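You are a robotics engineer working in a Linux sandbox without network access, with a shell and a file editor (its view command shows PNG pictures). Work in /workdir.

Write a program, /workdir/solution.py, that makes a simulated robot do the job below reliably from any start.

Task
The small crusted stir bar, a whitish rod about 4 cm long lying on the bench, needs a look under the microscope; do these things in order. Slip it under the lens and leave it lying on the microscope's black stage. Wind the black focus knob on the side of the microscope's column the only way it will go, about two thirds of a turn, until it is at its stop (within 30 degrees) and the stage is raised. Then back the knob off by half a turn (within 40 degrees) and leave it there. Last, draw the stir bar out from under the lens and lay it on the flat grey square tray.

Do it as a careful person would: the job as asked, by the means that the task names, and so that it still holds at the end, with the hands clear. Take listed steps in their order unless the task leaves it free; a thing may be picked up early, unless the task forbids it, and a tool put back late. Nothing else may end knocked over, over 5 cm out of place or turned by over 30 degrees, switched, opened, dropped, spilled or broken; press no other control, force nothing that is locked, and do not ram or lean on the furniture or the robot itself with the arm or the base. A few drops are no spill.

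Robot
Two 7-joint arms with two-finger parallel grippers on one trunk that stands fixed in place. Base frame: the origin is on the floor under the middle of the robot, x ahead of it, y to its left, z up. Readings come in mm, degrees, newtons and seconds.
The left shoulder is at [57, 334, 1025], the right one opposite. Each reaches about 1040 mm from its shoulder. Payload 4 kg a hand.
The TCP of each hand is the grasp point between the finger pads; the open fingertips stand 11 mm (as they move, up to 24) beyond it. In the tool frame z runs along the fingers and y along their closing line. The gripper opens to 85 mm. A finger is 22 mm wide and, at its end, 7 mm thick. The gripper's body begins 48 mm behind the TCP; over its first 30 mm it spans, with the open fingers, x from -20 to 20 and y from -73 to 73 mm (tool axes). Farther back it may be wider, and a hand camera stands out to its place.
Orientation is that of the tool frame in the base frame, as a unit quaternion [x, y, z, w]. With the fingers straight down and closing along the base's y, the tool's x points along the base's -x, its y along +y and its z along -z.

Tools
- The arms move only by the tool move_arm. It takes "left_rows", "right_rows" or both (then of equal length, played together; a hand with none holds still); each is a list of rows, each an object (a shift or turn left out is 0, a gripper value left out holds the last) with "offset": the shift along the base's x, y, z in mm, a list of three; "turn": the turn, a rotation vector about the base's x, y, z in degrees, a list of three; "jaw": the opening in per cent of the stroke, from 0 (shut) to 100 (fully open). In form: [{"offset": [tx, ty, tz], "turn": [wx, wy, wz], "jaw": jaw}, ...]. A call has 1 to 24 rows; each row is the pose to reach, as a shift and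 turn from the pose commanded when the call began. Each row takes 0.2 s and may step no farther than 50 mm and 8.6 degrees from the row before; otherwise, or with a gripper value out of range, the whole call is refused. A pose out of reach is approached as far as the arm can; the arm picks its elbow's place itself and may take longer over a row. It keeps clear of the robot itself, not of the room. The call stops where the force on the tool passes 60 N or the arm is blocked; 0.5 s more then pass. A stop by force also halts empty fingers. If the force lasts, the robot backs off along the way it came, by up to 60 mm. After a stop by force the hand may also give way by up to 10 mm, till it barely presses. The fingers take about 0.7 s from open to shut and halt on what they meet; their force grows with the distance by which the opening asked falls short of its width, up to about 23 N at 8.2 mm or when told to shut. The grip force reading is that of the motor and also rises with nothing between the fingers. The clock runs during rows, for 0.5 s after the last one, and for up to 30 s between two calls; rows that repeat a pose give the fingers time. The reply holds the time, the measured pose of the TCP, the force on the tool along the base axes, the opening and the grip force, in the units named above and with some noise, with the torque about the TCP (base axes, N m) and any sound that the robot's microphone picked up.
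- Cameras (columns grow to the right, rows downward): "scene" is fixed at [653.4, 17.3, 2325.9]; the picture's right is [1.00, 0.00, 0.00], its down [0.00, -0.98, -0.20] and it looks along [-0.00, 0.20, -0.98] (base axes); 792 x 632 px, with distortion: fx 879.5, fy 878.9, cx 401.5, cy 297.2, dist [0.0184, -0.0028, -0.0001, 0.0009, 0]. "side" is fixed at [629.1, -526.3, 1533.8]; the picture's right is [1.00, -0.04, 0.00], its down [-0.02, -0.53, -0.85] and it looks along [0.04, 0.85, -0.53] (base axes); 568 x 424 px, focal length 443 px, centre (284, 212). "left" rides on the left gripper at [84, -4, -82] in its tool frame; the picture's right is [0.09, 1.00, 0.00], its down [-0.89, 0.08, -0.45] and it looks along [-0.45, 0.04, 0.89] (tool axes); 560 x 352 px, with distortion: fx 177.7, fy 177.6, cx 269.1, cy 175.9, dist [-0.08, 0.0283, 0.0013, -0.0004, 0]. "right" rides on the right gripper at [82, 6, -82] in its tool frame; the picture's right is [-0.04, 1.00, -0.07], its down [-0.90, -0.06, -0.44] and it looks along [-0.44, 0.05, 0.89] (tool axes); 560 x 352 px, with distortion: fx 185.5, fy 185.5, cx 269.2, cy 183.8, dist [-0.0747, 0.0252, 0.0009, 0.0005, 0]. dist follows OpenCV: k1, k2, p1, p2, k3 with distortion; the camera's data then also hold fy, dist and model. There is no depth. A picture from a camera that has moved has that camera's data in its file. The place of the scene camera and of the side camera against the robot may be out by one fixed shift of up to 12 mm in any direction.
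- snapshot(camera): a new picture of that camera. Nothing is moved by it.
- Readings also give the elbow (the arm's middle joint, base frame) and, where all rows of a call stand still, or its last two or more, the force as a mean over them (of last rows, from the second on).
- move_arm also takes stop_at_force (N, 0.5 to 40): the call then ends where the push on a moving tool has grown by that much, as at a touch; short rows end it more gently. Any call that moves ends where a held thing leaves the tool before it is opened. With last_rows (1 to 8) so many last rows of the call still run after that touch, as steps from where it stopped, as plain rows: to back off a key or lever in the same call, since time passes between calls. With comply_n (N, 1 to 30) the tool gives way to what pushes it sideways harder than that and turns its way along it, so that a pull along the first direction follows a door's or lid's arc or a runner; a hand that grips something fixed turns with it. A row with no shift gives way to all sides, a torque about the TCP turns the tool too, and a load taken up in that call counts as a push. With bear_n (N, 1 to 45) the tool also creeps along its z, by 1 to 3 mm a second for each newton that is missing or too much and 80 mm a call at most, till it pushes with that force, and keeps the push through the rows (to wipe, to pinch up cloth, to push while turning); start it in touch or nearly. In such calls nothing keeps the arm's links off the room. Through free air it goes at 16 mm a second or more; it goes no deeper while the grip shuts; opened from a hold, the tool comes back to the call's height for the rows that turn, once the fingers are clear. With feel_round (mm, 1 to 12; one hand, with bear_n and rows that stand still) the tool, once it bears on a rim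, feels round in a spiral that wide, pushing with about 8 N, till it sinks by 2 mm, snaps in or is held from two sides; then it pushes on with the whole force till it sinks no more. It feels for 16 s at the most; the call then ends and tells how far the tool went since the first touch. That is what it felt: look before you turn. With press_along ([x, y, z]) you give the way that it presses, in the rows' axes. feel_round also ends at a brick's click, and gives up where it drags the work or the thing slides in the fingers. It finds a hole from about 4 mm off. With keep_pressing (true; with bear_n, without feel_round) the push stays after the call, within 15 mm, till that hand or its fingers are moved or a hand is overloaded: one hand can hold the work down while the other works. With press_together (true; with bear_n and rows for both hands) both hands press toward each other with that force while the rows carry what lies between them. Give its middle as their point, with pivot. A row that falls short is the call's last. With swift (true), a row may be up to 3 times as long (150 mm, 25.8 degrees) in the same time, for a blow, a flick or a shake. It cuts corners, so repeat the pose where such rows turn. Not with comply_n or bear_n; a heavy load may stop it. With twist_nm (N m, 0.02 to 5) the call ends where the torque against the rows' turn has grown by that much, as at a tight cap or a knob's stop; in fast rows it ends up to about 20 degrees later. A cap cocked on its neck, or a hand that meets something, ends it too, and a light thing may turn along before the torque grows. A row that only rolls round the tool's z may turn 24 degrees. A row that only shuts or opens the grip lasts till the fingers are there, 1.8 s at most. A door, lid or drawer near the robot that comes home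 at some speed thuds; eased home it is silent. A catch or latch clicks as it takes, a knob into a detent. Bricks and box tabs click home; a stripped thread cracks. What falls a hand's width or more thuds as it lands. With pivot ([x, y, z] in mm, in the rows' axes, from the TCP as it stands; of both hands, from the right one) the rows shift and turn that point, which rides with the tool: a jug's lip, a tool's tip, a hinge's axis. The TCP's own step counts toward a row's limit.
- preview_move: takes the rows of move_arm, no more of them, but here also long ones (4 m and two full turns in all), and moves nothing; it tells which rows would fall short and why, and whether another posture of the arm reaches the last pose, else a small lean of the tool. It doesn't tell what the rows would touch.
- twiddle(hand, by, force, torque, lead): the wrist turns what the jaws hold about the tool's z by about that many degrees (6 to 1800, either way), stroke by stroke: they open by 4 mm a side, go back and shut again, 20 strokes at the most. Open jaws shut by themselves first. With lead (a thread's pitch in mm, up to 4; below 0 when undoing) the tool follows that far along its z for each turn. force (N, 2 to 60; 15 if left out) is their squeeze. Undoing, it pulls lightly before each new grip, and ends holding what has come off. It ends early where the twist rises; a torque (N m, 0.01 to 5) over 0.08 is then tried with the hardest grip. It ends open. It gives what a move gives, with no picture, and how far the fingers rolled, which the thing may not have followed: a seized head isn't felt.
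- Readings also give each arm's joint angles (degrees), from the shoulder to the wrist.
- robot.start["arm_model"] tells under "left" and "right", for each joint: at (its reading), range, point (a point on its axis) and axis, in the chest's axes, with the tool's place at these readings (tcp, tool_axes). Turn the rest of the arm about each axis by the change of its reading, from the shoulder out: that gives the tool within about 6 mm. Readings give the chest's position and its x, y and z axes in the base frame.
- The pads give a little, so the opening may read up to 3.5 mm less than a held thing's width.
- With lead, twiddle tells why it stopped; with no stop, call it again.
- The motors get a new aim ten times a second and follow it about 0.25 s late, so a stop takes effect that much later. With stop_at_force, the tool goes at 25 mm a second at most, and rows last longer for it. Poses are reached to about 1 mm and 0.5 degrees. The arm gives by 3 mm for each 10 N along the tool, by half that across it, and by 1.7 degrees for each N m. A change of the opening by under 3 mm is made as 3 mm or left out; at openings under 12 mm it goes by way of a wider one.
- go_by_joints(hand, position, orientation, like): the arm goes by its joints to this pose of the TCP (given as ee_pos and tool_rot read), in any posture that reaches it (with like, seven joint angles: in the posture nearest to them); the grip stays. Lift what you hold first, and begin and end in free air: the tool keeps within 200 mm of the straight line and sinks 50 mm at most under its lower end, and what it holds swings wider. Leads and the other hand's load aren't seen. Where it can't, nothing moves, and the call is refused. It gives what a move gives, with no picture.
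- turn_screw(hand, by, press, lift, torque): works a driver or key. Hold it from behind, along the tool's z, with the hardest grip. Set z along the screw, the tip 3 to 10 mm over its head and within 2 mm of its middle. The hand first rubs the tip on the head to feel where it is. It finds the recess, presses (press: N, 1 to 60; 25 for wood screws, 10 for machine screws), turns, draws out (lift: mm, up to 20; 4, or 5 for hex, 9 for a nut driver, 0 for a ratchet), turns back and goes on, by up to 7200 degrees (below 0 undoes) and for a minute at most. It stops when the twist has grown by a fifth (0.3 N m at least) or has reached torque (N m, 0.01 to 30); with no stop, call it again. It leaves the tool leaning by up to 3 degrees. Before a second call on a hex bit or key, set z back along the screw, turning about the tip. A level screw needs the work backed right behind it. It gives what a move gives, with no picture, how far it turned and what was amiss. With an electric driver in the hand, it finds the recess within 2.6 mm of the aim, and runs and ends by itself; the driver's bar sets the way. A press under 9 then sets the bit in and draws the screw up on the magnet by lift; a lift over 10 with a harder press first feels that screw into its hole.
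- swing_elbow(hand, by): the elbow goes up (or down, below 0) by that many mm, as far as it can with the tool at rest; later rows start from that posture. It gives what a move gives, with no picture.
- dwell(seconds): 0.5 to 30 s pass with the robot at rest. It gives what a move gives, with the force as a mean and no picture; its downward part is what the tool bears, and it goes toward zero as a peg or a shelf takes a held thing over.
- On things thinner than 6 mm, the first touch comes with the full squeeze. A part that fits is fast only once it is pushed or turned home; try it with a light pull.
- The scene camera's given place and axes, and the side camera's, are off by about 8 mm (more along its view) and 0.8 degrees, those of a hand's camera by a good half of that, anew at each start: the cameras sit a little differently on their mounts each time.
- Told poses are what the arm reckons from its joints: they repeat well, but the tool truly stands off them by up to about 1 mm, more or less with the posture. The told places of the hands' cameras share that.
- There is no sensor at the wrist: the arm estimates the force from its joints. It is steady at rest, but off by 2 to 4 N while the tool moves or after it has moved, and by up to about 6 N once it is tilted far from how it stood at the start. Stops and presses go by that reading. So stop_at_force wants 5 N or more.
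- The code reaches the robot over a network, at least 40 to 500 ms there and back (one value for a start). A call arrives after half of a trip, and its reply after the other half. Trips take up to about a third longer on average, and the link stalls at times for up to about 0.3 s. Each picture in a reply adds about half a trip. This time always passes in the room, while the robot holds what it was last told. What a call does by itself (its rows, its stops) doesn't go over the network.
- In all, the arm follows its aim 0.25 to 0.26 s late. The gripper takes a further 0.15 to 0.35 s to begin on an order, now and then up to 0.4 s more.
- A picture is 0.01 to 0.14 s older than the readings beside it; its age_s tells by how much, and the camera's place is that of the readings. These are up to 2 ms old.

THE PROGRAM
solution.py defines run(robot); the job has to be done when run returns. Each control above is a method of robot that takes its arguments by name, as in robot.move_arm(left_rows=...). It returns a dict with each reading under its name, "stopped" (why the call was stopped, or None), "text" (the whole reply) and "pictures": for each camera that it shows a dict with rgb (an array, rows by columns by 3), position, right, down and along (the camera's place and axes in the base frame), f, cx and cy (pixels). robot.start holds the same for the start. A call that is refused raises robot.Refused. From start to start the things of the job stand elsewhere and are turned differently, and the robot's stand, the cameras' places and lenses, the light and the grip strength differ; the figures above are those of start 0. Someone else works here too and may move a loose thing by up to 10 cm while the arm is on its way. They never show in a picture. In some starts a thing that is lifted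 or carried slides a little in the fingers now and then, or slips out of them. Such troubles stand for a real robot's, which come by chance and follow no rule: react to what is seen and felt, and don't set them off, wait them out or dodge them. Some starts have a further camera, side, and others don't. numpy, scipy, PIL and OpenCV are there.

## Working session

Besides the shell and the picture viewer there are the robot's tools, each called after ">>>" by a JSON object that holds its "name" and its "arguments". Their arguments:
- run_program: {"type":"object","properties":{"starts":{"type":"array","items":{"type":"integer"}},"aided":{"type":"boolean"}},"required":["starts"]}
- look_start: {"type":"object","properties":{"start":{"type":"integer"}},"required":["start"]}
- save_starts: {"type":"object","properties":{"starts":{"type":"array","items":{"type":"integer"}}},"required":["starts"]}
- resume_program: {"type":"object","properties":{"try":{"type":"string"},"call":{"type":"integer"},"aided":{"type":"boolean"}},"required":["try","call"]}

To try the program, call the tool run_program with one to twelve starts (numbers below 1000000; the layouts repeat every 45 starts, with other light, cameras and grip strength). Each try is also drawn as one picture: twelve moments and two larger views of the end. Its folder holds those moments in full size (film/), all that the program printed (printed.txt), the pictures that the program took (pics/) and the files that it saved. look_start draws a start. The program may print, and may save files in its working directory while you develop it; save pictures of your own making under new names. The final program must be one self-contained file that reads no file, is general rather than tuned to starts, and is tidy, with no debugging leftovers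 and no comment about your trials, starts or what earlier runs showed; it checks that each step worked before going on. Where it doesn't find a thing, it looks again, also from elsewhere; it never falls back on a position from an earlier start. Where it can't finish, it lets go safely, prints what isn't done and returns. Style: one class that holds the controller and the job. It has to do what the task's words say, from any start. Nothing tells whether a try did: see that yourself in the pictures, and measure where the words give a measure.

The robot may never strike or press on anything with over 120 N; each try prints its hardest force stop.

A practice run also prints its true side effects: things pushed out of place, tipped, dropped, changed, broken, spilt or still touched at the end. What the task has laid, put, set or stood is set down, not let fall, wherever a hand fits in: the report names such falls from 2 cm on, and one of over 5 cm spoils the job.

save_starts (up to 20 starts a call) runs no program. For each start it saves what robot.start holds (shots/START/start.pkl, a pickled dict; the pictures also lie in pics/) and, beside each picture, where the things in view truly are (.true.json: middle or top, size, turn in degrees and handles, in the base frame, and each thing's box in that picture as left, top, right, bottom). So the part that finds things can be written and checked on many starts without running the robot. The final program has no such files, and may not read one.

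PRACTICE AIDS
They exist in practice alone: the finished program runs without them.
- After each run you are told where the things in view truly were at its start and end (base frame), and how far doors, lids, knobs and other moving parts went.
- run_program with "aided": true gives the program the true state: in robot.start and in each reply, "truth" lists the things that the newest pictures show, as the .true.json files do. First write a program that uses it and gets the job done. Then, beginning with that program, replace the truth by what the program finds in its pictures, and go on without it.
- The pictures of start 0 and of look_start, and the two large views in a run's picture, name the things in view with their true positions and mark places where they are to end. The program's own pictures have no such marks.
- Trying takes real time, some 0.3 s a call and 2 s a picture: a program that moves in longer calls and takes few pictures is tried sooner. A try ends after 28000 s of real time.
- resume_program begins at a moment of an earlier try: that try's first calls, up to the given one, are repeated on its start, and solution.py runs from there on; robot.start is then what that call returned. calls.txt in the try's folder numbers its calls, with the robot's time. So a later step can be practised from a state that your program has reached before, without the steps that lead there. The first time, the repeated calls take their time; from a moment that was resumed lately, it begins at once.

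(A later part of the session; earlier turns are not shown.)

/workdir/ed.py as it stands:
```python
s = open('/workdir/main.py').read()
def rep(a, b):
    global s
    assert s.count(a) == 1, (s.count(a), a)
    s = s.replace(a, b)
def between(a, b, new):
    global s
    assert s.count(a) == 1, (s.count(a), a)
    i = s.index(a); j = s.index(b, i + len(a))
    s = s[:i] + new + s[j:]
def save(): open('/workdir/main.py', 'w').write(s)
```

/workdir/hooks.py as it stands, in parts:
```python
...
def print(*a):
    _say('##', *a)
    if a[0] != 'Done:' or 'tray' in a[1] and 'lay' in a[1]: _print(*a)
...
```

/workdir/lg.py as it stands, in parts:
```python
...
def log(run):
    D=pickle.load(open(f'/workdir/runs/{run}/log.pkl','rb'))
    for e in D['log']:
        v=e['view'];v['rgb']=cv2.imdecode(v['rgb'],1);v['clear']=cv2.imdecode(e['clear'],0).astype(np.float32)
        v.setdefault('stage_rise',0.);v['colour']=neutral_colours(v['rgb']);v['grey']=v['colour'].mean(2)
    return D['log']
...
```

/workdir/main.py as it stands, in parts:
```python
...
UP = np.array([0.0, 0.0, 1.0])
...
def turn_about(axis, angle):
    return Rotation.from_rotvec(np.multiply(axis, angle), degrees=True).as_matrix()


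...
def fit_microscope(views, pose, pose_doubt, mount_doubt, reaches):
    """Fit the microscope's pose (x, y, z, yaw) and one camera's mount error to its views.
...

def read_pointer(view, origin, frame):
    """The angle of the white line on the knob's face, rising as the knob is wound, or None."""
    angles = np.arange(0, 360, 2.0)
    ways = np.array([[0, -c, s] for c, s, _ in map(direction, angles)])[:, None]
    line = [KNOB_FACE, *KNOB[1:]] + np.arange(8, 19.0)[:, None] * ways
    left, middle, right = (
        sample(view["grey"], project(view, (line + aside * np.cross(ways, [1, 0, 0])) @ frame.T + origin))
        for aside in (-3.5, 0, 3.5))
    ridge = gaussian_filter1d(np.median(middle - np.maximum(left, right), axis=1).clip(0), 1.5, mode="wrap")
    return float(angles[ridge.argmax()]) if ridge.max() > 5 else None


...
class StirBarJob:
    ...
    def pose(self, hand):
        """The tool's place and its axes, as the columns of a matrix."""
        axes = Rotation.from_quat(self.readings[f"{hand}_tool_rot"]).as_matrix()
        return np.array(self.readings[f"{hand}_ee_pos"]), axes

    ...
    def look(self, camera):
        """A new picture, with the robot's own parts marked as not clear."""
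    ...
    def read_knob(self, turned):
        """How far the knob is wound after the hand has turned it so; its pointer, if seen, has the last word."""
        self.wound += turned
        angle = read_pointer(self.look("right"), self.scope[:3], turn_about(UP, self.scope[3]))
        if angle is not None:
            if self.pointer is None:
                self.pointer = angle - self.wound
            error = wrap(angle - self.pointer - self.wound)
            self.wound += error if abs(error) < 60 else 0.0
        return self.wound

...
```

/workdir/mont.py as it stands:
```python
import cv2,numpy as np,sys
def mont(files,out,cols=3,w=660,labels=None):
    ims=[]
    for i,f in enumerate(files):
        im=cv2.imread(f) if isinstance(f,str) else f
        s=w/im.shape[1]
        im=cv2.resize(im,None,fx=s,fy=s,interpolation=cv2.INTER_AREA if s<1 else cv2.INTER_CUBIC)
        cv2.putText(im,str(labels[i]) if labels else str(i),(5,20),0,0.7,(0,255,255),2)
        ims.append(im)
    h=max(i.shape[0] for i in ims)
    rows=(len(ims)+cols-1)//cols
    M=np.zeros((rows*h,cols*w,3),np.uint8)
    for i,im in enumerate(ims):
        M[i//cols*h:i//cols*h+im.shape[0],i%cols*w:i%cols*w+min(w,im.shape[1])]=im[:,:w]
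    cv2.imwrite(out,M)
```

```bash
cd /workdir && export OMP_NUM_THREADS=1 OPENBLAS_NUM_THREADS=1 && python - <<'E'
from ed import *
rep('''        angle = read_pointer(self.look("right"), self.scope[:3], turn_about(UP, self.scope[3]))
''','''        view = self.look("right")
        angle = read_pointer(view, fit_microscope([view], self.scope, 5, 0, (14, 7, 3, 2))[0])
''')
rep('''def read_pointer(view, origin, frame):
    """The angle of the white line on the knob's face, rising as the knob is wound, or None."""
    angles = np.arange(0, 360, 2.0)
''','''def read_pointer(view, pose):
    """The angle of the white line on the knob's face, rising as the knob is wound, or None."""
    origin, frame, angles = pose[:3], turn_about(UP, pose[3]), np.arange(0, 360, 2.0)
''')
save()
E
cat > t15.py <<'E'
from lg import *
L=log('017_start162')
idx=[i for i,e in enumerate(L) if e['tag'].endswith('survey') and e['cam']=='right'];print(idx)
for k in range(0,len(idx),4):
  for rise in (0,3.8):
    vs=[L[i]['view'] for i in idx[k:k+4]];m=np.zeros(6)
    for v in vs: v['mount']=m;v['stage_rise']=rise
    print(k,rise,fit_microscope(vs,L[idx[k+1]]['scope'],20,4,(10,7,4,2,2)),m)
E
python t15.py; sed -n 850,1178p main.py
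```

```text
[18, 19, 20, 21, 39, 40, 41, 42, 45, 46, 47, 48, 49, 50, 51, 52]
0 0 (array([ 897.33,   -6.63,  986.25, -110.36]), np.float64(0.9493392070484582)) [ 2.98  2.94 -3.5   0.42 -0.09 -0.09]
0 3.8 (array([ 899.48,   -6.99,  982.72, -110.53]), np.float64(0.7630700778642937)) [ 0.01  3.85 -3.85  0.61  0.38 -0.1 ]
4 0 (array([ 894.16,   -6.13,  990.23, -110.3 ]), np.float64(0.775175644028103)) [ 5.31  2.27 -3.78  0.18 -0.48  0.06]
4 3.8 (array([ 897.37,   -6.62,  986.36, -110.37]), np.float64(0.9452380952380952)) [ 3.16  3.11 -3.31  0.44 -0.11 -0.09]
8 0 (array([ 894.33,   -6.3 ,  990.31, -110.36]), np.float64(0.7626321974148061)) [ 4.99  2.09 -3.71  0.2  -0.41  0.14]
8 3.8 (array([ 897.46,   -6.79,  986.49, -110.45]), np.float64(0.9489916963226572)) [ 3.23  2.94 -3.33  0.45 -0.1  -0.02]
12 0 (array([ 893.45,   -6.21,  990.49, -110.31]), np.float64(0.777122641509434)) [ 5.19  2.6  -4.37  0.19 -0.45  0.08]
12 3.8 (array([ 896.68,   -6.67,  986.63, -110.43]), np.float64(0.9451073985680191)) [ 3.16  3.25 -3.94  0.42 -0.1  -0.05]
            self.edge = self.edge or find_bench_edge(view, self.on_bench(self.scope))
        self.edge = self.edge or (direction(heading_of(self.scope)), np.linalg.norm(self.scope[:2]) - 450)

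    def is_in_the_open(self, view, points):
        """Whether points lie in the work area, with neither the microscope nor the robot before them in this view."""
        points = np.atleast_2d(points)
        eye, inset = self.local(camera_pose(view)[0]), self.inset(points)
        return (-15 < inset.min() and inset.max() < self.inset(self.scope[:3]) + 150
                and sample(view["clear"], project(view, points)).min() > 0.99
                and not any(hidden_by(body, eye, self.local(points), margin=0).any() for body in MICROSCOPE.values()))

    def spot_tray(self, view):
        """Take the tray's pose from one picture; tells whether it shows there."""
        before = self.point([0, -250, TRAY_HEIGHT - STAGE_HEIGHT])
        for _, middle, heading in find_trays(view, before, SEARCH_HALF, 3.0):
            if self.is_in_the_open(view, middle):
                self.tray = middle, heading
                return True
        return False

    def take_overview(self):
        """Find the tray and map the bench, with both arms out of the way."""
        self.park()
        self.overview = self.look("scene")
        if not self.spot_tray(self.overview) and not any(map(self.spot_tray, self.vantages())):
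            raise RuntimeError("the tray is nowhere to be seen")
        self.cells = self.point([0, -250, -STAGE_HEIGHT]) + grid(MAP_HALF, MAP_STEP)
        taken, seen = find_clutter(self.overview, self.cells)
        doubtful = (taken | ~seen) & (self.inset(self.cells) > 0)
        doubtful &= np.linalg.norm(self.cells - self.on_bench(self.scope), axis=2) > 350
        cores = distance_transform_edt(doubtful, MAP_STEP) > 75
        self.leeway = distance_transform_edt(~cores, MAP_STEP) - 75
        self.map_heights([self.overview])

    def map_heights(self, views):
        """Work out from new pictures how high things other than the bar and the microscope may stand."""
        ring = np.abs((self.cells - self.tray[0]) @ turn_about(UP, self.tray[1])).max(2)
        standing = (self.inset(self.cells) > 8) & (ring > TRAY_SIDE / 2 + 14)
        standing &= (np.abs(self.local(self.cells)[..., :2]) > [120, 152]).any(2)
        if self.bar:
            standing &= (np.abs((self.cells - self.bar[0]) @ turn_about(UP, self.bar[1]))[..., :2] > [34, 19]).any(2)
        self.heights = np.where(np.abs(ring - TRAY_SIDE / 2) < 4, 7.0, -np.inf)
        for low, high in itertools.pairwise((2, 10, 20, 35, 55, 85, 130, 200)):
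            level = self.cells + low * UP
            taken, seen = np.array([find_clutter(view, level) for view in views]).swapaxes(0, 1)
            standing &= (taken | ~seen).all(0) & (seen.any(0) | find_clutter(self.overview, level)[0])
            self.heights[standing] = high

    def spot_bar(self, view, near, half):
        """The bar's foot and heading as a picture shows them on the level of near, or None."""
        for score, middle, heading in find_bars(view, near + BAR_WIDTH / 2 * UP, half, 1.0):
            if score > 0.75 and self.is_in_the_open(view, middle):
                return middle - BAR_WIDTH / 2 * UP, heading
        return None

    def inspect(self, place):
        """Look for the bar from above this place; two views tell how high it lies."""
        hand, views, lines = self.hand, [], []
        for aside in (-42, 42):
            heading = heading_of(place - self.shoulder(hand))
            poses = [(self.on_bench(place) + turn_about(UP, heading) @ [-back, aside, 200], attitude(heading, tilt))
                     for back in (80, 140, 30, 200, 280) for tilt in (60, 45, 30, 80)]
            pose = next((pose for pose in poses if self.posture(hand, *pose) is not None
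                         and self.room(*pose, FULLY_OPEN)[0] > 30), None)
            if pose is None:
                return False
            self.travel(hand, *pose)
            self.set_jaws(hand, FULLY_OPEN)
            views.append(self.look(hand))
            bar = self.spot_bar(views[-1], place, 60 if lines else 160)
            if bar is None:
                return False
            place, eye = bar[0], camera_pose(views[-1])[0] - BAR_WIDTH / 2 * UP
            lines.append((place, (eye - place) / (eye - place)[2]))
        apart, slant = np.subtract(*lines)
        height = -apart @ slant / (slant @ slant)
        self.bar = np.mean([foot + way * height * (height > 8) for foot, way in lines], axis=0), bar[1]
        self.map_heights(views + [self.look("scene")])
        return True

    def inspect_stage(self):
        """Look for the bar on the stage from in front of it, and round either side of the lens."""
        hand, middle = self.hand, self.under_lens()
        tcp, axes = self.approach(middle, self.choose_heading(middle, LOW_GRIP), LOW_GRIP)[0]
        for aside in (0, -60, 60):
            self.travel(hand, tcp + aside * axes[:, 1], axes)
            self.set_jaws(hand, FULLY_OPEN)
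            bar = self.spot_bar(self.check_microscope(hand), middle, 95)
            if bar and self.is_on_stage(bar[0]):
                self.bar = bar
                return True
        return False

    def likely_places(self):
        """Where the bar may be: where it last was, where the room's cameras show one, or anywhere."""
        if self.last_seen is not None:
            if np.linalg.norm(self.local(self.last_seen)[:2]) < 110:
                yield self.scope[:3]
            yield self.on_bench(self.last_seen)
        self.take_overview()
        middle = self.point([0, -250, BAR_WIDTH / 2 - STAGE_HEIGHT])
        for view in [self.look(camera) for camera in self.room_cameras]:
            bars = find_bars(view, middle, SEARCH_HALF, 2.0)
            yield from [self.on_bench(place) for _, place, _ in bars if self.is_in_the_open(view, place)][:2]
        yield self.scope[:3]
        for x, y in ((0, -220), (-220, -150), (-170, -400), (100, -380), (-350, -330), (220, -130), (-200, 50)):
            yield self.point([x, y, -STAGE_HEIGHT])

    def find_bar(self):
        for place in self.likely_places():
            if self.inspect_stage() if self.is_on_stage(place) else self.inspect(place):
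                return
        raise RuntimeError("the stir bar is nowhere to be seen")

    # ------------------------------------------------------------ handling the bar

    def holding(self, foot, heading, grip, back=0.0, height=0.0):
        """The tool's pose that holds the bar lying at foot, or a pose behind and above that."""
        axes = attitude(heading, grip.tilt)
        tip = foot - (grip.short + back) * direction(heading) + height * UP
        return tip - axes @ [-FINGER_WIDTH / 2, 0, fingertip(grip.width)], axes

    def approach(self, foot, heading, grip):
        """The tool's poses on its way to hold the bar at foot: far off, for a look, and just above."""
        way = ((110, 25), (42, 9), (0, 4.5)) if self.is_on_stage(foot) else ((0, 115), (10, 35), (0, 10))
        return [self.holding(foot, heading, grip, back, height) for back, height in way]

    def awkwardness(self, hand, foot, heading, grip):
        """A cost of holding the bar so, for strained joints and things in the way; inf if impossible."""
        poses = self.approach(foot, heading, grip)
        postures = [self.posture(hand, *pose) for pose in poses]
        if any(joints is None for joints in postures) or self.room(*poses[0], FULLY_OPEN)[0] < 10:
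            return np.inf
        near, above, down = (np.vstack([self.hand_cloud(*pose, grip.width + play) for play in {0, grip.play}])
                             for pose in poses[1:] + [self.holding(foot, heading, grip)])
        whole = self.local(np.vstack([near, (near + above) / 2, above, down]))
        rear = whole[np.linalg.norm(whole - self.local(foot), axis=1) > 80]
        on_stage = self.is_on_stage(foot)
        room = min(gap(rear if on_stage and name == "stage" else whole, [body]) for name, body in MICROSCOPE.items())
        if room < 2.5:
            return np.inf
        strain = (np.abs(np.abs(postures)[:, 3:] - [75, 0, 0, 0]) - [50, 110, 85, 110]).clip(0).sum(1).max()
        mishaps = sum(np.linalg.norm(tcp - foot) < 160 and axes[:, 2] @ poses[0][1][:, 2] > 0.98
                      for tcp, axes in self.mishaps)
        hits = np.sum(self.local(down)[:, 2] + STAGE_HEIGHT < self.read_map(self.heights, down))
        overhang = max(-30 - self.read_map(self.leeway, down).min(), 0)
        clutter = 0 if on_stage else 3 * np.sqrt(hits) + overhang / 10
        return strain / 8 + 2 * mishaps ** 2 + clutter + max(12 - room, 0) / 3

    def crookedness(self, hand, foot, heading):
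        """A cost of a low hand that doesn't point the way of its arm."""
        return (wrap(heading - heading_of(foot - self.shoulder(hand))) / 45) ** 2

    def choose_heading(self, foot, grip):
        """The easiest heading of the hand for laying the bar at foot; on the stage, rather from its front."""
        cost, heading = min(
            (self.awkwardness(self.hand, foot, heading, grip) + self.crookedness(self.hand, foot, heading)
             + self.is_on_stage(foot) * (wrap(heading - self.scope[3] - 90) / 26) ** 2, heading)
            for heading in heading_of(foot - self.shoulder(self.hand)) + np.arange(-90, 91, 5))
        if cost == np.inf:
            raise RuntimeError("there is no way to lay the stir bar there")
        return heading

    def ways_to_grip(self, foot, along):
        """Holds on the bar, as (risk, aim, heading, grip).

        On the stage the fingers may come well askew; they turn the bar into line as they shut.
        """
        on_stage = self.is_on_stage(foot)
        for grip, half_turn, skew in itertools.product(GRIPS, (0, 180), range(-56, 57, 8)):
            by_ends = grip.width == BAR_LENGTH
            if (on_stage or grip.tilt >= LOW_GRIP.tilt) and (abs(skew) <= 8 or on_stage and not by_ends):
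                heading = along + 90 * by_ends + half_turn + skew
                aim = foot + (grip.short + 4) * (direction(heading) - direction(heading - skew)) * on_stage
                risk = abs(skew) / 6 + by_ends * (6 + abs(skew))
                if fits_under_lens(grip):
                    risk += (LOW_GRIP.tilt - grip.tilt) / 6 + (grip.short - LOW_GRIP.short) ** 2 / 10
                yield risk, aim, heading, grip._replace(play=grip.play + (skew / 16) ** 2)

    def ways_to_rake(self, foot, along):
        """Ways to set one fingertip on the bar, as (risk, aim, heading, grip)."""
        for rake, skew, shift, side in itertools.product(RAKES, range(-78, 79, 6), (-12, -6, 0, 6, 12), (-90, 90)):
            top, heading = foot + shift * direction(along) + 0.7 * BAR_WIDTH * UP, self.scope[3] + 90 + skew
            yield abs(shift) / 3, top + (rake.width / 2 + 4) * direction(heading + side), heading, rake

    def choose_grip(self, for_lens):
        """The easiest way to get at the bar, as (hand, aim, heading, grip)."""
        for ways in (self.ways_to_grip, self.ways_to_rake):
            options = []
            for hand, (risk, aim, heading, grip) in itertools.product(self.able_hands(), ways(*self.bar)):
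                cost = risk + self.awkwardness(hand, aim, heading, grip) + 6 * (hand != self.hand)
                cost += self.crookedness(hand, aim, heading) * np.cos(np.radians(grip.tilt))
                if not fits_under_lens(grip):
                    cost += 2.5 if for_lens else 0.7
                options.append((cost, hand, aim, heading, grip))
            cost, *choice = min(options, key=lambda option: option[0])
            if cost < np.inf:
                return choice
        self.bar = None
        raise RuntimeError("there is no way to take hold of the stir bar")

    def touch_down(self, floor, slack, ease):
        """Lower the hand until it feels a touch with its fingertips within slack of this height, and ease off."""
        hand = self.hand
        self.way_back[hand].append(self.pose(hand))
        for _ in range(3):
            tcp, axes = self.pose(hand)
            height = tcp[2] + axes[2] @ [-FINGER_WIDTH / 2, 0, fingertip(self.opening(hand))] - floor
            felt = self.move(hand, tcp - (height + 10) * UP, axes, step=0.8, stop_at_force=6)
            if felt and height - (tcp - self.pose(hand)[0])[2] < slack:
                self.move(hand, self.pose(hand)[0] + ease * UP, axes)
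                return
        self.mishaps.append(self.pose(hand))
        raise RuntimeError("the fingers felt no surface where it should be")

    def look_again(self, foot, along):
        """How far the bar lies from this place and heading, seen from close by, unless it is hidden there."""
        view = self.look(self.hand)
        seen = self.spot_bar(view, foot, 45)
        shift, turn = (seen[0] - foot, wrap(seen[1] - along, 180)) if seen else (np.zeros(3), 0.0)
        axis = foot + BAR_WIDTH / 2 * UP + np.outer(range(-15, 16, 5), direction(along))
        if not self.is_in_the_open(view, axis) and np.linalg.norm(shift) < BAR_LENGTH / 2:
            return np.zeros(3), 0.0
        if not seen or np.linalg.norm(shift) > 9 or abs(turn) > 14:
            self.mishaps.append(self.pose(self.hand))
            raise RuntimeError("the stir bar isn't where it was")
        return shift, turn

    def pick(self, hand, aim, heading, grip):
        """Take the bar up from where it lies."""
        bar, self.bar, self.last_seen = self.bar, None, aim
        if hand != self.hand:
            self.use_hand(hand)
        poses, opening = self.approach(aim, heading, grip), grip.width + grip.play
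        self.travel(hand, *poses[0])
        self.set_jaws(hand, opening)
        self.enter(hand, *poses[1])
        shift, turn = self.look_again(*bar)
        self.taken_from = aim + shift, heading + turn
        self.enter(hand, *self.approach(*self.taken_from, grip)[2])
        self.touch_down(aim[2], 6, 0.8 + (fingertip(grip.width) - fingertip(opening)) * np.sin(np.radians(grip.tilt)))
        if grip in RAKES:
            tcp, axes = self.pose(hand)
            self.move(hand, tcp - 35 * direction(heading), axes, step=1.5, bear_n=6, press_along=[0, 0, -1])
            del self.way_back[hand][2:]
            raise RuntimeError("the stir bar had to be drawn out of a tight spot first")
        self.set_jaws(hand, 0)
        if abs(self.opening(hand) - grip.width) > 3.5:
            self.mishaps.append(self.pose(hand))
            self.set_jaws(hand, opening)
            raise RuntimeError("the fingers missed the stir bar")
        self.grip, self.laid = Grip(grip.width, max(grip.tilt, LOW_GRIP.tilt), grip.short), False
        if not self.is_on_stage(aim):
            del self.way_back[hand][1:]
        self.withdraw(hand)

    def lay(self, foot, heading):
        """Set the held bar down at foot, let go, and see where it lies."""
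        hand, grip, poses = self.hand, self.grip, self.approach(foot, heading, self.grip)
        self.enter(hand, *poses[1])
        self.enter(hand, *poses[2])
        self.touch_down(foot[2], 12, 0.6)
        self.grip, self.last_seen, self.laid = None, foot, True
        self.set_jaws(hand, grip.width + grip.play + 2)
        self.withdraw(hand, keep=1)
        self.bar = self.spot_bar(self.look(hand), foot, 45)
        self.withdraw(hand)

    def carry(self, foot):
        """Bring the held bar to the start of its way down to foot; gives the hand's heading."""
        heading = self.choose_heading(foot, self.grip)
        self.travel(self.hand, *self.approach(foot, heading, self.grip)[0])
        return heading

    def put_down(self):
        """Lay the bar, if held, before the microscope where a low hand can take it, or else where it was."""
        if self.grip is None:
            return
        hand, options = self.hand, [(25.0, *self.taken_from)]
        for x, y, aside in itertools.product(range(-260, 141, 40), range(-350, -189, 40), (-25, 0, 25)):
            foot = self.point([x, y, -STAGE_HEIGHT])
            along = heading_of(foot - self.shoulder(hand)) + aside
            if self.inset(foot) > 70 and np.linalg.norm(foot - self.tray[0]) > TRAY_SIDE:
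                cost = self.awkwardness(hand, foot, along, LOW_GRIP) + (np.hypot(x + 100, y + 230) + abs(aside)) / 100
                options += [(cost + self.awkwardness(hand, foot, heading, self.grip), foot, heading)
                            for heading in ((along - 90, along + 90) if self.grip.width == BAR_LENGTH else (along,))]
        _, foot, heading = min(options, key=lambda option: option[0])
        self.travel(hand, *self.approach(foot, heading, self.grip)[0])
        self.lay(foot, heading)

    def fetch(self, for_lens, is_there):
        """Get the bar into the hand, unless it lies where it is wanted and was set down there, not let fall."""
        if self.grip is None:
            if self.bar is None:
                self.find_bar()
            if not (self.laid and is_there(self.bar[0])):
                self.pick(*self.choose_grip(for_lens))
        return self.grip is not None

    def put_under_lens(self):
        def is_there(foot):
            return np.linalg.norm(foot - self.under_lens()) < 8

        def advance():
            if not self.fetch(True, is_there):
                return True
            if fits_under_lens(self.grip):
                heading = self.carry(self.under_lens())
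                self.check_microscope(self.hand)
                self.lay(self.under_lens(), heading)
            else:
                self.put_down()
            return False

        self.attempt(advance)

    def put_on_tray(self):
        def is_there(foot):
            if self.is_on_stage(foot):
                return False
            self.take_overview()
            return np.linalg.norm(foot - self.tray[0]) < (TRAY_SIDE - BAR_LENGTH) / 2 - 10

        def advance():
            if not self.fetch(False, is_there):
                return True
            self.lay(self.tray[0], self.carry(self.tray[0]))
            return False
```

```bash
cd /workdir && cp main.py v7.py && cat main.py hooks.py > solution.py
```

```text
(no output)
```

>>> {"name": "run_program", "arguments": {"starts": [205,220,224,180,221,187,213,191,184,199,202,210]}}

```text
start 205: the program ran to its end; ended at 563 s after 261 calls; force stops 0; side effects: none; picture: runs/018_start205/film.png
truly, at the start (base frame, mm): crusted stir bar middle [587.0, 580.0, 851.0], turned 128.0 degrees; microscope stage top [851.0, 158.0, 977.0], turned -105.0 degrees; microscope focus knob middle [937.0, 80.0, 997.0], turned to -0.0 degrees (shut 0.0, open 240.0); slide tray top [524.0, 189.0, 851.0], turned -3.0 degrees; purple lens cloth middle [556.0, -102.0, 850.0], its own corners [[515.0, -178.0, 853.0], [627.0, -142.0, 850.0], [597.0, -28.0, 852.0], [484.0, -64.0, 850.0]], 100% lying open; agar plate middle [445.0, 527.0, 855.0], turned -56.0 degrees; slide tray middle [524.0, 189.0, 850.0], turned -3.0 degrees
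truly, at the end (base frame, mm): crusted stir bar middle [520.0, 191.0, 855.0], turned 118.0 degrees; microscope stage top [851.0, 158.0, 978.0], turned -105.0 degrees; microscope focus knob middle [937.0, 80.0, 997.0], turned to 64.9 degrees (shut 0.0, open 240.0); slide tray top [524.0, 189.0, 851.0], turned -3.0 degrees; agar plate middle [445.0, 527.0, 855.0], turned -56.0 degrees
truly, parts that move: microscope focus knob turns from 0 (shut) to 240 (open) degrees: -0 at the start, -0 to 240 on the way, 64.9 at the end; electroporator voltage dial turns from 0 (shut) to 240 (open) degrees: 0 at the start, 0 to 0 on the way, 0 at the end; electroporator pulse key slides from 0 (shut) to 2 (open) mm: -0 at the start, -0 to -0 on the way, -0 at the end; colony counter power switch turns from -10 (shut) to 10 (open) degrees: -10 at the start, -10 to -10 on the way, -10 at the end; microscope capture key slides from 0 (shut) to 2 (open) mm: -0 at the start, -0 to -0 on the way, -0 at the end; microscope power switch turns from -10 (shut) to 10 (open) degrees: -10 at the start, -10 to -10 on the way, -10 at the end; microscope stage carriage slides from 0 (shut) to 4 (open) mm: -0 at the start, -0 to 4 on the way, 1.1 at the end; colony counter magnifier turns from 0 (shut) to 100 (open) degrees: 0 at the start, 0 to 0 on the way, 0 at the end
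Done: lay the stir bar on the tray

start 220: the program ran to its end; ended at 527 s after 255 calls; force stops 0; side effects: none; picture: runs/018_start220/film.png
truly, at the start (base frame, mm): crusted stir bar middle [513.0, 83.0, 848.0], turned 60.0 degrees; microscope stage top [878.0, -44.0, 973.0], turned -119.0 degrees; microscope focus knob middle [943.0, -139.0, 993.0], turned to -0.0 degrees (shut 0.0, open 240.0); slide tray top [562.0, -57.0, 847.0], turned -1.0 degrees; agar plate middle [621.0, 285.0, 851.0], turned -107.0 degrees; slide tray middle [562.0, -57.0, 846.0], turned -1.0 degrees; agar plate middle [750.0, 267.0, 882.0], turned 41.0 degrees; purple lens cloth middle [531.0, -228.0, 847.0], its own corners [[472.0, -293.0, 849.0], [591.0, -284.0, 847.0], [588.0, -166.0, 848.0], [470.0, -175.0, 846.0]], 100% lying open; agar plate middle [750.0, 264.0, 867.0], turned 4.0 degrees; agar plate middle [750.0, 267.0, 851.0], turned -33.0 degrees; microscope power switch middle [750.0, -56.0, 880.0], turned to -10.0 degrees (shut -10.0, open 10.0)
truly, at the end (base frame, mm): crusted stir bar middle [559.0, -62.0, 852.0], turned -54.0 degrees; microscope stage top [878.0, -44.0, 975.0], turned -119.0 degrees; microscope focus knob middle [943.0, -139.0, 993.0], turned to 65.4 degrees (shut 0.0, open 240.0); slide tray top [562.0, -57.0, 847.0], turned -1.0 degrees; electroporation cuvette middle [490.0, -447.0, 868.0], turned -103.0 degrees
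truly, parts that move: microscope focus knob turns from 0 (shut) to 240 (open) degrees: -0 at the start, -0 to 240 on the way, 65.4 at the end; microscope power switch turns from -10 (shut) to 10 (open) degrees: -10 at the start, -10 to -10 on the way, -10 at the end; electroporator voltage dial turns from 0 (shut) to 240 (open) degrees: 0 at the start, 0 to 0 on the way, 0 at the end; electroporator pulse key slides from 0 (shut) to 2 (open) mm: -0 at the start, -0 to -0 on the way, -0 at the end; electroporator power switch turns from -10 (shut) to 10 (open) degrees: -10 at the start, -10 to -10 on the way, -10 at the end; microscope capture key slides from 0 (shut) to 2 (open) mm: -0 at the start, -0 to -0 on the way, -0 at the end; colony counter power switch turns from -10 (shut) to 10 (open) degrees: -10 at the start, -10 to -10 on the way, -10 at the end; microscope stage carriage slides from 0 (shut) to 4 (open) mm: -0 at the start, -0 to 4 on the way, 1.1 at the end
Done: lay the stir bar on the tray

start 224: the program ran to its end; ended at 491 s after 280 calls; force stops 0; side effects: none; picture: runs/018_start224/film.png
truly, at the start (base frame, mm): crusted stir bar middle [593.0, 158.0, 863.0], turned -175.0 degrees; microscope stage top [944.0, 18.0, 989.0], turned -107.0 degrees; microscope focus knob middle [1027.0, -62.0, 1009.0], turned to -0.0 degrees (shut 0.0, open 240.0); slide tray top [697.0, -15.0, 863.0], turned -7.0 degrees; purple lens cloth middle [641.0, -233.0, 862.0], its own corners [[597.0, -308.0, 865.0], [711.0, -275.0, 862.0], [685.0, -160.0, 864.0], [571.0, -193.0, 862.0]], 100% lying open
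truly, at the end (base frame, mm): crusted stir bar middle [696.0, -18.0, 867.0], turned 141.0 degrees; microscope stage top [944.0, 18.0, 990.0], turned -107.0 degrees; microscope focus knob middle [1027.0, -62.0, 1009.0], turned to 61.0 degrees (shut 0.0, open 240.0); slide tray top [697.0, -15.0, 863.0], turned -7.0 degrees
truly, parts that move: microscope focus knob turns from 0 (shut) to 240 (open) degrees: -0 at the start, -0 to 240 on the way, 61 at the end; colony counter power switch turns from -10 (shut) to 10 (open) degrees: -10 at the start, -10 to -10 on the way, -10 at the end; microscope power switch turns from -10 (shut) to 10 (open) degrees: -10 at the start, -10 to -10 on the way, -10 at the end; microscope capture key slides from 0 (shut) to 2 (open) mm: -0 at the start, -0 to -0 on the way, -0 at the end; microscope stage carriage slides from 0 (shut) to 4 (open) mm: -0 at the start, -0 to 4 on the way, 1 at the end; first microscope bench cabinet top drawer slides from 0 (shut) to 430 (open) mm: 0 at the start, 0 to 0 on the way, 0 at the end; electroporator lid turns from 0 (shut) to 92 (open) degrees: -0 at the start, -0 to -0 on the way, -0 at the end
Trying again: the stir bar slipped out of the fingers.
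Done: lay the stir bar on the tray

start 180: the program ran to its end; ended at 477 s after 271 calls; force stops 0; side effects: none; picture: runs/018_start180/film.png
truly, at the start (base frame, mm): crusted stir bar middle [805.0, 340.0, 854.0], turned -162.0 degrees; microscope stage top [913.0, 178.0, 979.0], turned -105.0 degrees; microscope focus knob middle [999.0, 100.0, 999.0], turned to -0.0 degrees (shut 0.0, open 240.0); slide tray top [600.0, 165.0, 853.0], turned -12.0 degrees; electroporation cuvette middle [646.0, -208.0, 874.0], turned -107.0 degrees; purple lens cloth middle [618.0, -81.0, 853.0], its own corners [[576.0, -158.0, 855.0], [689.0, -122.0, 853.0], [659.0, -7.0, 854.0], [546.0, -43.0, 852.0]], 100% lying open; agar plate middle [543.0, 503.0, 857.0], turned -75.0 degrees
truly, at the end (base frame, mm): crusted stir bar middle [599.0, 161.0, 858.0], turned 127.0 degrees; microscope stage top [913.0, 178.0, 981.0], turned -105.0 degrees; microscope focus knob middle [999.0, 100.0, 999.0], turned to 61.2 degrees (shut 0.0, open 240.0); slide tray top [600.0, 165.0, 853.0], turned -12.0 degrees
truly, parts that move: microscope focus knob turns from 0 (shut) to 240 (open) degrees: -0 at the start, -0 to 238.9 on the way, 61.2 at the end; colony counter power switch turns from -10 (shut) to 10 (open) degrees: -10 at the start, -10 to -10 on the way, -10 at the end; microscope capture key slides from 0 (shut) to 2 (open) mm: -0 at the start, -0 to -0 on the way, -0 at the end; microscope power switch turns from -10 (shut) to 10 (open) degrees: -10 at the start, -10 to -10 on the way, -10 at the end; microscope stage carriage slides from 0 (shut) to 4 (open) mm: -0 at the start, -0 to 4 on the way, 1 at the end; electroporator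 lid turns from 0 (shut) to 92 (open) degrees: -0 at the start, -0 to -0 on the way, -0 at the end; colony counter magnifier turns from 0 (shut) to 100 (open) degrees: 0 at the start, 0 to 0 on the way, 0 at the end; colony counter pressure pad slides from 0 (shut) to 2 (open) mm: -0 at the start, -0 to -0 on the way, -0 at the end
Done: lay the stir bar on the tray

start 221: the program ran to its end; ended at 466 s after 272 calls; force stops 0; side effects: none; picture: runs/018_start221/film.png
truly, at the start (base frame, mm): crusted stir bar middle [647.0, 327.0, 855.0], turned -25.0 degrees; microscope stage top [933.0, 152.0, 981.0], turned -109.0 degrees; microscope focus knob middle [1013.0, 69.0, 1001.0], turned to -0.0 degrees (shut 0.0, open 240.0); slide tray top [622.0, 202.0, 855.0], turned 0.0 degrees; purple lens cloth middle [623.0, -91.0, 854.0], its own corners [[577.0, -165.0, 857.0], [692.0, -136.0, 854.0], [668.0, -20.0, 856.0], [554.0, -49.0, 854.0]], 100% lying open; slide tray middle [622.0, 202.0, 854.0], turned 0.0 degrees; electroporation cuvette middle [651.0, -236.0, 876.0], turned -114.0 degrees
truly, at the end (base frame, mm): crusted stir bar middle [615.0, 199.0, 859.0], turned -44.0 degrees; microscope stage top [933.0, 152.0, 982.0], turned -109.0 degrees; microscope focus knob middle [1013.0, 69.0, 1001.0], turned to 61.7 degrees (shut 0.0, open 240.0); slide tray top [622.0, 202.0, 855.0], turned 0.0 degrees
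truly, parts that move: microscope focus knob turns from 0 (shut) to 240 (open) degrees: -0 at the start, -0 to 240 on the way, 61.7 at the end; electroporator voltage dial turns from 0 (shut) to 240 (open) degrees: 0 at the start, 0 to 0 on the way, 0 at the end; microscope capture key slides from 0 (shut) to 2 (open) mm: -0 at the start, -0 to -0 on the way, -0 at the end; colony counter power switch turns from -10 (shut) to 10 (open) degrees: -10 at the start, -10 to -10 on the way, -10 at the end; microscope power switch turns from -10 (shut) to 10 (open) degrees: -10 at the start, -10 to -10 on the way, -10 at the end; microscope stage carriage slides from 0 (shut) to 4 (open) mm: -0 at the start, -0 to 4 on the way, 1 at the end; first microscope bench cabinet top drawer slides from 0 (shut) to 430 (open) mm: 0 at the start, 0 to 0 on the way, 0 at the end; second microscope bench cabinet drawer slides from 0 (shut) to 430 (open) mm: 0 at the start, 0 to 0 on the way, 0 at the end
Done: lay the stir bar on the tray

start 187: the program ran to its end; ended at 505 s after 243 calls; force stops 0; side effects: none; picture: runs/018_start187/film.png
truly, at the start (base frame, mm): crusted stir bar middle [854.0, -256.0, 856.0], turned 55.0 degrees; microscope stage top [732.0, -502.0, 982.0], turned -155.0 degrees; microscope focus knob middle [727.0, -617.0, 1002.0], turned to -0.0 degrees (shut 0.0, open 240.0); slide tray top [552.0, -339.0, 856.0], turned -52.0 degrees; purple lens cloth middle [343.0, -443.0, 855.0], its own corners [[258.0, -460.0, 858.0], [358.0, -524.0, 855.0], [426.0, -427.0, 857.0], [326.0, -364.0, 855.0]], 100% lying open; electroporation cuvette middle [278.0, -569.0, 877.0], turned -150.0 degrees; microscope power switch middle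 [622.0, -435.0, 889.0], turned to -10.0 degrees (shut -10.0, open 10.0); slide tray middle [552.0, -339.0, 855.0], turned -52.0 degrees; microscope stage carriage middle [738.0, -514.0, 972.0], slid to -0.0 (shut 0.0, open 4.0); microscope middle [736.0, -511.0, 1082.0], turned -155.0 degrees; electroporator voltage dial middle [197.0, -765.0, 912.0], turned to 0.0 degrees (shut 0.0, open 240.0)
truly, at the end (base frame, mm): crusted stir bar middle [551.0, -343.0, 860.0], turned -46.0 degrees; microscope stage top [732.0, -502.0, 983.0], turned -155.0 degrees; microscope focus knob middle [727.0, -617.0, 1002.0], turned to 62.4 degrees (shut 0.0, open 240.0); slide tray top [552.0, -339.0, 856.0], turned -52.0 degrees; electroporator voltage dial middle [197.0, -765.0, 912.0], turned to 0.0 degrees (shut 0.0, open 240.0); electroporation cuvette middle [278.0, -569.0, 877.0], turned -150.0 degrees; electroporator pulse key middle [150.0, -823.0, 898.0], slid to -0.0 (shut 0.0, open 2.0); electroporator lid middle [265.0, -911.0, 957.0], turned to -0.0 degrees (shut 0.0, open 92.0); electroporator power switch middle [108.0, -866.0, 899.0], turned to -10.0 degrees (shut -10.0, open 10.0); electroporator middle [224.0, -872.0, 890.0], turned -133.0 degrees; purple lens cloth middle [343.0, -443.0, 855.0], its own corners [[258.0, -460.0, 858.0], [358.0, -524.0, 855.0], [426.0, -427.0, 857.0], [326.0, -364.0, 855.0]], 100% lying open
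truly, parts that move: microscope focus knob turns from 0 (shut) to 240 (open) degrees: -0 at the start, -0 to 239.7 on the way, 62.4 at the end; microscope power switch turns from -10 (shut) to 10 (open) degrees: -10 at the start, -10 to -10 on the way, -10 at the end; microscope stage carriage slides from 0 (shut) to 4 (open) mm: -0 at the start, -0 to 4 on the way, 1 at the end; electroporator voltage dial turns from 0 (shut) to 240 (open) degrees: 0 at the start, 0 to 0 on the way, 0 at the end; electroporator pulse key slides from 0 (shut) to 2 (open) mm: -0 at the start, -0 to -0 on the way, -0 at the end; electroporator lid turns from 0 (shut) to 92 (open) degrees: -0 at the start, -0 to -0 on the way, -0 at the end; colony counter magnifier turns from 0 (shut) to 100 (open) degrees: 0 at the start, 0 to 0 on the way, 0 at the end; colony counter power switch turns from -10 (shut) to 10 (open) degrees: -10 at the start, -10 to -10 on the way, -10 at the end
Done: lay the stir bar on the tray

start 213: the program ran to its end; ended at 456 s after 239 calls; force stops 0; side effects: none; picture: runs/018_start213/film.png
truly, at the start (base frame, mm): crusted stir bar middle [629.0, -375.0, 852.0], turned 49.0 degrees; microscope stage top [741.0, -516.0, 978.0], turned -156.0 degrees; microscope focus knob middle [736.0, -631.0, 998.0], turned to -0.0 degrees (shut 0.0, open 240.0); slide tray top [540.0, -285.0, 852.0], turned -43.0 degrees; purple lens cloth middle [353.0, -455.0, 851.0], its own corners [[267.0, -472.0, 854.0], [367.0, -536.0, 851.0], [436.0, -440.0, 853.0], [336.0, -376.0, 851.0]], 100% lying open; microscope power switch middle [632.0, -449.0, 885.0], turned to -10.0 degrees (shut -10.0, open 10.0); electroporation cuvette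 middle [276.0, -572.0, 873.0], turned -137.0 degrees; slide tray middle [540.0, -285.0, 851.0], turned -43.0 degrees; microscope stage carriage middle [747.0, -528.0, 968.0], slid to -0.0 (shut 0.0, open 4.0); microscope middle [745.0, -525.0, 1078.0], turned -156.0 degrees; microscope capture key middle [760.0, -392.0, 884.0], slid to -0.0 (shut 0.0, open 2.0)
truly, at the end (base frame, mm): crusted stir bar middle [538.0, -282.0, 856.0], turned -44.0 degrees; microscope stage top [741.0, -516.0, 979.0], turned -156.0 degrees; microscope focus knob middle [736.0, -631.0, 998.0], turned to 63.6 degrees (shut 0.0, open 240.0); slide tray top [540.0, -285.0, 852.0], turned -43.0 degrees; electroporator voltage dial middle [205.0, -776.0, 908.0], turned to 0.0 degrees (shut 0.0, open 240.0); electroporation cuvette middle [276.0, -572.0, 873.0], turned -137.0 degrees; electroporator pulse key middle [158.0, -835.0, 894.0], slid to -0.0 (shut 0.0, open 2.0); electroporator lid middle [273.0, -923.0, 953.0], turned to -0.0 degrees (shut 0.0, open 92.0); electroporator power switch middle [116.0, -877.0, 895.0], turned to -10.0 degrees (shut -10.0, open 10.0); electroporator middle [232.0, -884.0, 886.0], turned -134.0 degrees; purple lens cloth middle [353.0, -455.0, 851.0], its own corners [[267.0, -472.0, 854.0], [367.0, -536.0, 851.0], [436.0, -440.0, 853.0], [336.0, -376.0, 851.0]], 100% lying open
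truly, parts that move: microscope focus knob turns from 0 (shut) to 240 (open) degrees: -0 at the start, -0 to 240 on the way, 63.6 at the end; microscope power switch turns from -10 (shut) to 10 (open) degrees: -10 at the start, -10 to -10 on the way, -10 at the end; microscope stage carriage slides from 0 (shut) to 4 (open) mm: -0 at the start, -0 to 4 on the way, 1.1 at the end; microscope capture key slides from 0 (shut) to 2 (open) mm: -0 at the start, -0 to -0 on the way, -0 at the end; electroporator lid turns from 0 (shut) to 92 (open) degrees: -0 at the start, -0 to -0 on the way, -0 at the end; colony counter magnifier turns from 0 (shut) to 100 (open) degrees: 0 at the start, 0 to 0 on the way, 0 at the end; colony counter power switch turns from -10 (shut) to 10 (open) degrees: -10 at the start, -10 to -10 on the way, -10 at the end; second microscope bench cabinet drawer slides from 0 (shut) to 430 (open) mm: 0 at the start, 0 to 0 on the way, 0 at the end
Done: lay the stir bar on the tray

start 191: the program ran to its end; ended at 473 s after 261 calls; force stops 0; side effects: none; picture: runs/018_start191/film.png
truly, at the start (base frame, mm): crusted stir bar middle [456.0, 415.0, 845.0], turned -159.0 degrees; microscope stage top [889.0, 195.0, 971.0], turned -106.0 degrees; microscope focus knob middle [973.0, 115.0, 991.0], turned to -0.0 degrees (shut 0.0, open 240.0); slide tray top [530.0, 142.0, 845.0], turned 1.0 degrees; slide tray middle [530.0, 142.0, 844.0], turned 1.0 degrees; purple lens cloth middle [590.0, -60.0, 844.0], its own corners [[547.0, -136.0, 847.0], [660.0, -102.0, 844.0], [632.0, 13.0, 846.0], [519.0, -22.0, 844.0]], 100% lying open; agar plate middle [641.0, 451.0, 880.0], turned 81.0 degrees; electroporation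 cuvette middle [590.0, -219.0, 866.0], turned -136.0 degrees; agar plate middle [643.0, 449.0, 864.0], turned 44.0 degrees; agar plate middle [642.0, 451.0, 849.0], turned 7.0 degrees; agar plate middle [510.0, 559.0, 849.0], turned -48.0 degrees
truly, at the end (base frame, mm): crusted stir bar middle [528.0, 142.0, 849.0], turned 113.0 degrees; microscope stage top [889.0, 195.0, 972.0], turned -106.0 degrees; microscope focus knob middle [973.0, 115.0, 991.0], turned to 59.6 degrees (shut 0.0, open 240.0); slide tray top [530.0, 142.0, 845.0], turned 1.0 degrees; agar plate middle [510.0, 559.0, 849.0], turned -48.0 degrees
truly, parts that move: microscope focus knob turns from 0 (shut) to 240 (open) degrees: -0 at the start, -0 to 238.2 on the way, 59.6 at the end; colony counter power switch turns from -10 (shut) to 10 (open) degrees: -10 at the start, -10 to -10 on the way, -10 at the end; electroporator voltage dial turns from 0 (shut) to 240 (open) degrees: 0 at the start, 0 to 0 on the way, 0 at the end; electroporator pulse key slides from 0 (shut) to 2 (open) mm: -0 at the start, -0 to -0 on the way, -0 at the end; microscope capture key slides from 0 (shut) to 2 (open) mm: -0 at the start, -0 to -0 on the way, -0 at the end; microscope power switch turns from -10 (shut) to 10 (open) degrees: -10 at the start, -10 to -10 on the way, -10 at the end; microscope stage carriage slides from 0 (shut) to 4 (open) mm: -0 at the start, -0 to 4 on the way, 1 at the end; first microscope bench cabinet top drawer slides from 0 (shut) to 430 (open) mm: 0 at the start, 0 to 0 on the way, 0 at the end
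Done: lay the stir bar on the tray

start 184: the program ran to its end; ended at 494 s after 292 calls; force stops 0; side effects: none; picture: runs/018_start184/film.png
truly, at the start (base frame, mm): crusted stir bar middle [743.0, 384.0, 850.0], turned 178.0 degrees; microscope stage top [947.0, 123.0, 976.0], turned -109.0 degrees; microscope focus knob middle [1027.0, 40.0, 996.0], turned to -0.0 degrees (shut 0.0, open 240.0); slide tray top [645.0, 126.0, 850.0], turned 19.0 degrees
truly, at the end (base frame, mm): crusted stir bar middle [644.0, 123.0, 854.0], turned 141.0 degrees; microscope stage top [947.0, 123.0, 977.0], turned -109.0 degrees; microscope focus knob middle [1027.0, 40.0, 996.0], turned to 60.1 degrees (shut 0.0, open 240.0); slide tray top [645.0, 126.0, 850.0], turned 19.0 degrees
truly, parts that move: microscope focus knob turns from 0 (shut) to 240 (open) degrees: -0 at the start, -0 to 240 on the way, 60.1 at the end; microscope capture key slides from 0 (shut) to 2 (open) mm: -0 at the start, -0 to -0 on the way, -0 at the end; colony counter power switch turns from -10 (shut) to 10 (open) degrees: -10 at the start, -10 to -10 on the way, -10 at the end; microscope power switch turns from -10 (shut) to 10 (open) degrees: -10 at the start, -10 to -10 on the way, -10 at the end; microscope stage carriage slides from 0 (shut) to 4 (open) mm: -0 at the start, -0 to 4 on the way, 1 at the end; colony counter pressure pad slides from 0 (shut) to 2 (open) mm: -0 at the start, -0 to -0 on the way, -0 at the end; second microscope bench cabinet drawer slides from 0 (shut) to 430 (open) mm: 0 at the start, 0 to 0 on the way, 0 at the end; electroporator voltage dial turns from 0 (shut) to 240 (open) degrees: 0 at the start, 0 to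 0 on the way, 0 at the end
Done: lay the stir bar on the tray

start 199: the program ran to its end; ended at 462 s after 243 calls; force stops 0; side effects: none; picture: runs/018_start199/film.png
truly, at the start (base frame, mm): crusted stir bar middle [814.0, 366.0, 846.0], turned -105.0 degrees; microscope stage top [893.0, 22.0, 972.0], turned -115.0 degrees; microscope focus knob middle [964.0, -69.0, 992.0], turned to -0.0 degrees (shut 0.0, open 240.0); slide tray top [582.0, 104.0, 846.0], turned -18.0 degrees; agar plate middle [548.0, 519.0, 850.0], turned -97.0 degrees; purple lens cloth middle [559.0, -185.0, 845.0], its own corners [[505.0, -253.0, 848.0], [622.0, -237.0, 845.0], [612.0, -119.0, 847.0], [494.0, -136.0, 845.0]], 100% lying open; slide tray middle [582.0, 104.0, 845.0], turned -18.0 degrees; electroporation cuvette middle [589.0, -332.0, 867.0], turned -98.0 degrees
truly, at the end (base frame, mm): crusted stir bar middle [582.0, 102.0, 850.0], turned 122.0 degrees; microscope stage top [893.0, 22.0, 973.0], turned -115.0 degrees; microscope focus knob middle [964.0, -69.0, 992.0], turned to 63.0 degrees (shut 0.0, open 240.0); slide tray top [582.0, 104.0, 846.0], turned -18.0 degrees
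truly, parts that move: microscope focus knob turns from 0 (shut) to 240 (open) degrees: -0 at the start, -0 to 239.1 on the way, 63 at the end; electroporator voltage dial turns from 0 (shut) to 240 (open) degrees: 0 at the start, 0 to 0 on the way, 0 at the end; electroporator pulse key slides from 0 (shut) to 2 (open) mm: -0 at the start, -0 to -0 on the way, -0 at the end; electroporator power switch turns from -10 (shut) to 10 (open) degrees: -10 at the start, -10 to -10 on the way, -10 at the end; microscope capture key slides from 0 (shut) to 2 (open) mm: -0 at the start, -0 to -0 on the way, -0 at the end; microscope power switch turns from -10 (shut) to 10 (open) degrees: -10 at the start, -10 to -10 on the way, -10 at the end; microscope stage carriage slides from 0 (shut) to 4 (open) mm: -0 at the start, -0 to 4 on the way, 1 at the end; colony counter power switch turns from -10 (shut) to 10 (open) degrees: -10 at the start, -10 to -10 on the way, -10 at the end
Trying again: the stir bar isn't where it was.
Done: lay the stir bar on the tray

start 202: the program ran to its end; ended at 469 s after 253 calls; force stops 0; side effects: none; picture: runs/018_start202/film.png
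truly, at the start (base frame, mm): crusted stir bar middle [591.0, 274.0, 848.0], turned 105.0 degrees; microscope stage top [879.0, -37.0, 974.0], turned -112.0 degrees; microscope focus knob middle [956.0, -123.0, 994.0], turned to -0.0 degrees (shut 0.0, open 240.0); slide tray top [533.0, -49.0, 848.0], turned -7.0 degrees; purple lens cloth middle [557.0, -262.0, 847.0], its own corners [[507.0, -334.0, 849.0], [623.0, -310.0, 847.0], [606.0, -193.0, 849.0], [490.0, -217.0, 847.0]], 100% lying open; slide tray middle [533.0, -49.0, 847.0], turned -7.0 degrees; electroporation cuvette middle [634.0, -422.0, 868.0], turned -77.0 degrees
truly, at the end (base frame, mm): crusted stir bar middle [532.0, -48.0, 852.0], turned -4.0 degrees; microscope stage top [879.0, -37.0, 975.0], turned -112.0 degrees; microscope focus knob middle [956.0, -123.0, 994.0], turned to 63.1 degrees (shut 0.0, open 240.0); slide tray top [533.0, -49.0, 848.0], turned -7.0 degrees
truly, parts that move: microscope focus knob turns from 0 (shut) to 240 (open) degrees: -0 at the start, -0 to 240 on the way, 63.1 at the end; colony counter power switch turns from -10 (shut) to 10 (open) degrees: -10 at the start, -10 to -10 on the way, -10 at the end; electroporator voltage dial turns from 0 (shut) to 240 (open) degrees: 0 at the start, 0 to 0 on the way, 0 at the end; microscope power switch turns from -10 (shut) to 10 (open) degrees: -10 at the start, -10 to -10 on the way, -10 at the end; microscope capture key slides from 0 (shut) to 2 (open) mm: -0 at the start, -0 to -0 on the way, -0 at the end; microscope stage carriage slides from 0 (shut) to 4 (open) mm: -0 at the start, -0 to 4 on the way, 1.1 at the end; colony counter magnifier turns from 0 (shut) to 100 (open) degrees: 0 at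 the start, 0 to 0 on the way, 0 at the end; colony counter zero key slides from 0 (shut) to 2 (open) mm: -0 at the start, -0 to -0 on the way, -0 at the end
Done: lay the stir bar on the tray

start 210: the program ran to its end; ended at 570 s after 260 calls; force stops 0; side effects: none; picture: runs/018_start210/film.png
truly, at the start (base frame, mm): crusted stir bar middle [766.0, 322.0, 849.0], turned 108.0 degrees; microscope stage top [898.0, 53.0, 975.0], turned -113.0 degrees; microscope focus knob middle [973.0, -35.0, 995.0], turned to -0.0 degrees (shut 0.0, open 240.0); slide tray top [586.0, 127.0, 849.0], turned 8.0 degrees; purple lens cloth middle [572.0, -166.0, 848.0], its own corners [[521.0, -237.0, 851.0], [637.0, -216.0, 848.0], [622.0, -99.0, 850.0], [506.0, -120.0, 848.0]], 100% lying open; electroporation cuvette middle [553.0, -378.0, 870.0], turned -40.0 degrees
truly, at the end (base frame, mm): crusted stir bar middle [583.0, 121.0, 853.0], turned 123.0 degrees; microscope stage top [898.0, 53.0, 976.0], turned -113.0 degrees; microscope focus knob middle [973.0, -35.0, 995.0], turned to 64.9 degrees (shut 0.0, open 240.0); slide tray top [586.0, 127.0, 849.0], turned 8.0 degrees
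truly, parts that move: microscope focus knob turns from 0 (shut) to 240 (open) degrees: -0 at the start, -0 to 238.8 on the way, 64.9 at the end; electroporator voltage dial turns from 0 (shut) to 240 (open) degrees: 0 at the start, 0 to 0 on the way, 0 at the end; electroporator pulse key slides from 0 (shut) to 2 (open) mm: -0 at the start, -0 to -0 on the way, -0 at the end; electroporator power switch turns from -10 (shut) to 10 (open) degrees: -10 at the start, -10 to -10 on the way, -10 at the end; colony counter power switch turns from -10 (shut) to 10 (open) degrees: -10 at the start, -10 to -10 on the way, -10 at the end; microscope capture key slides from 0 (shut) to 2 (open) mm: -0 at the start, -0 to -0 on the way, -0 at the end; microscope power switch turns from -10 (shut) to 10 (open) degrees: -10 at the start, -10 to -10 on the way, -10 at the end; microscope stage carriage slides from 0 (shut) to 4 (open) mm: -0 at the start, -0 to 4 on the way, 1.1 at the end
Done: lay the stir bar on the tray
```

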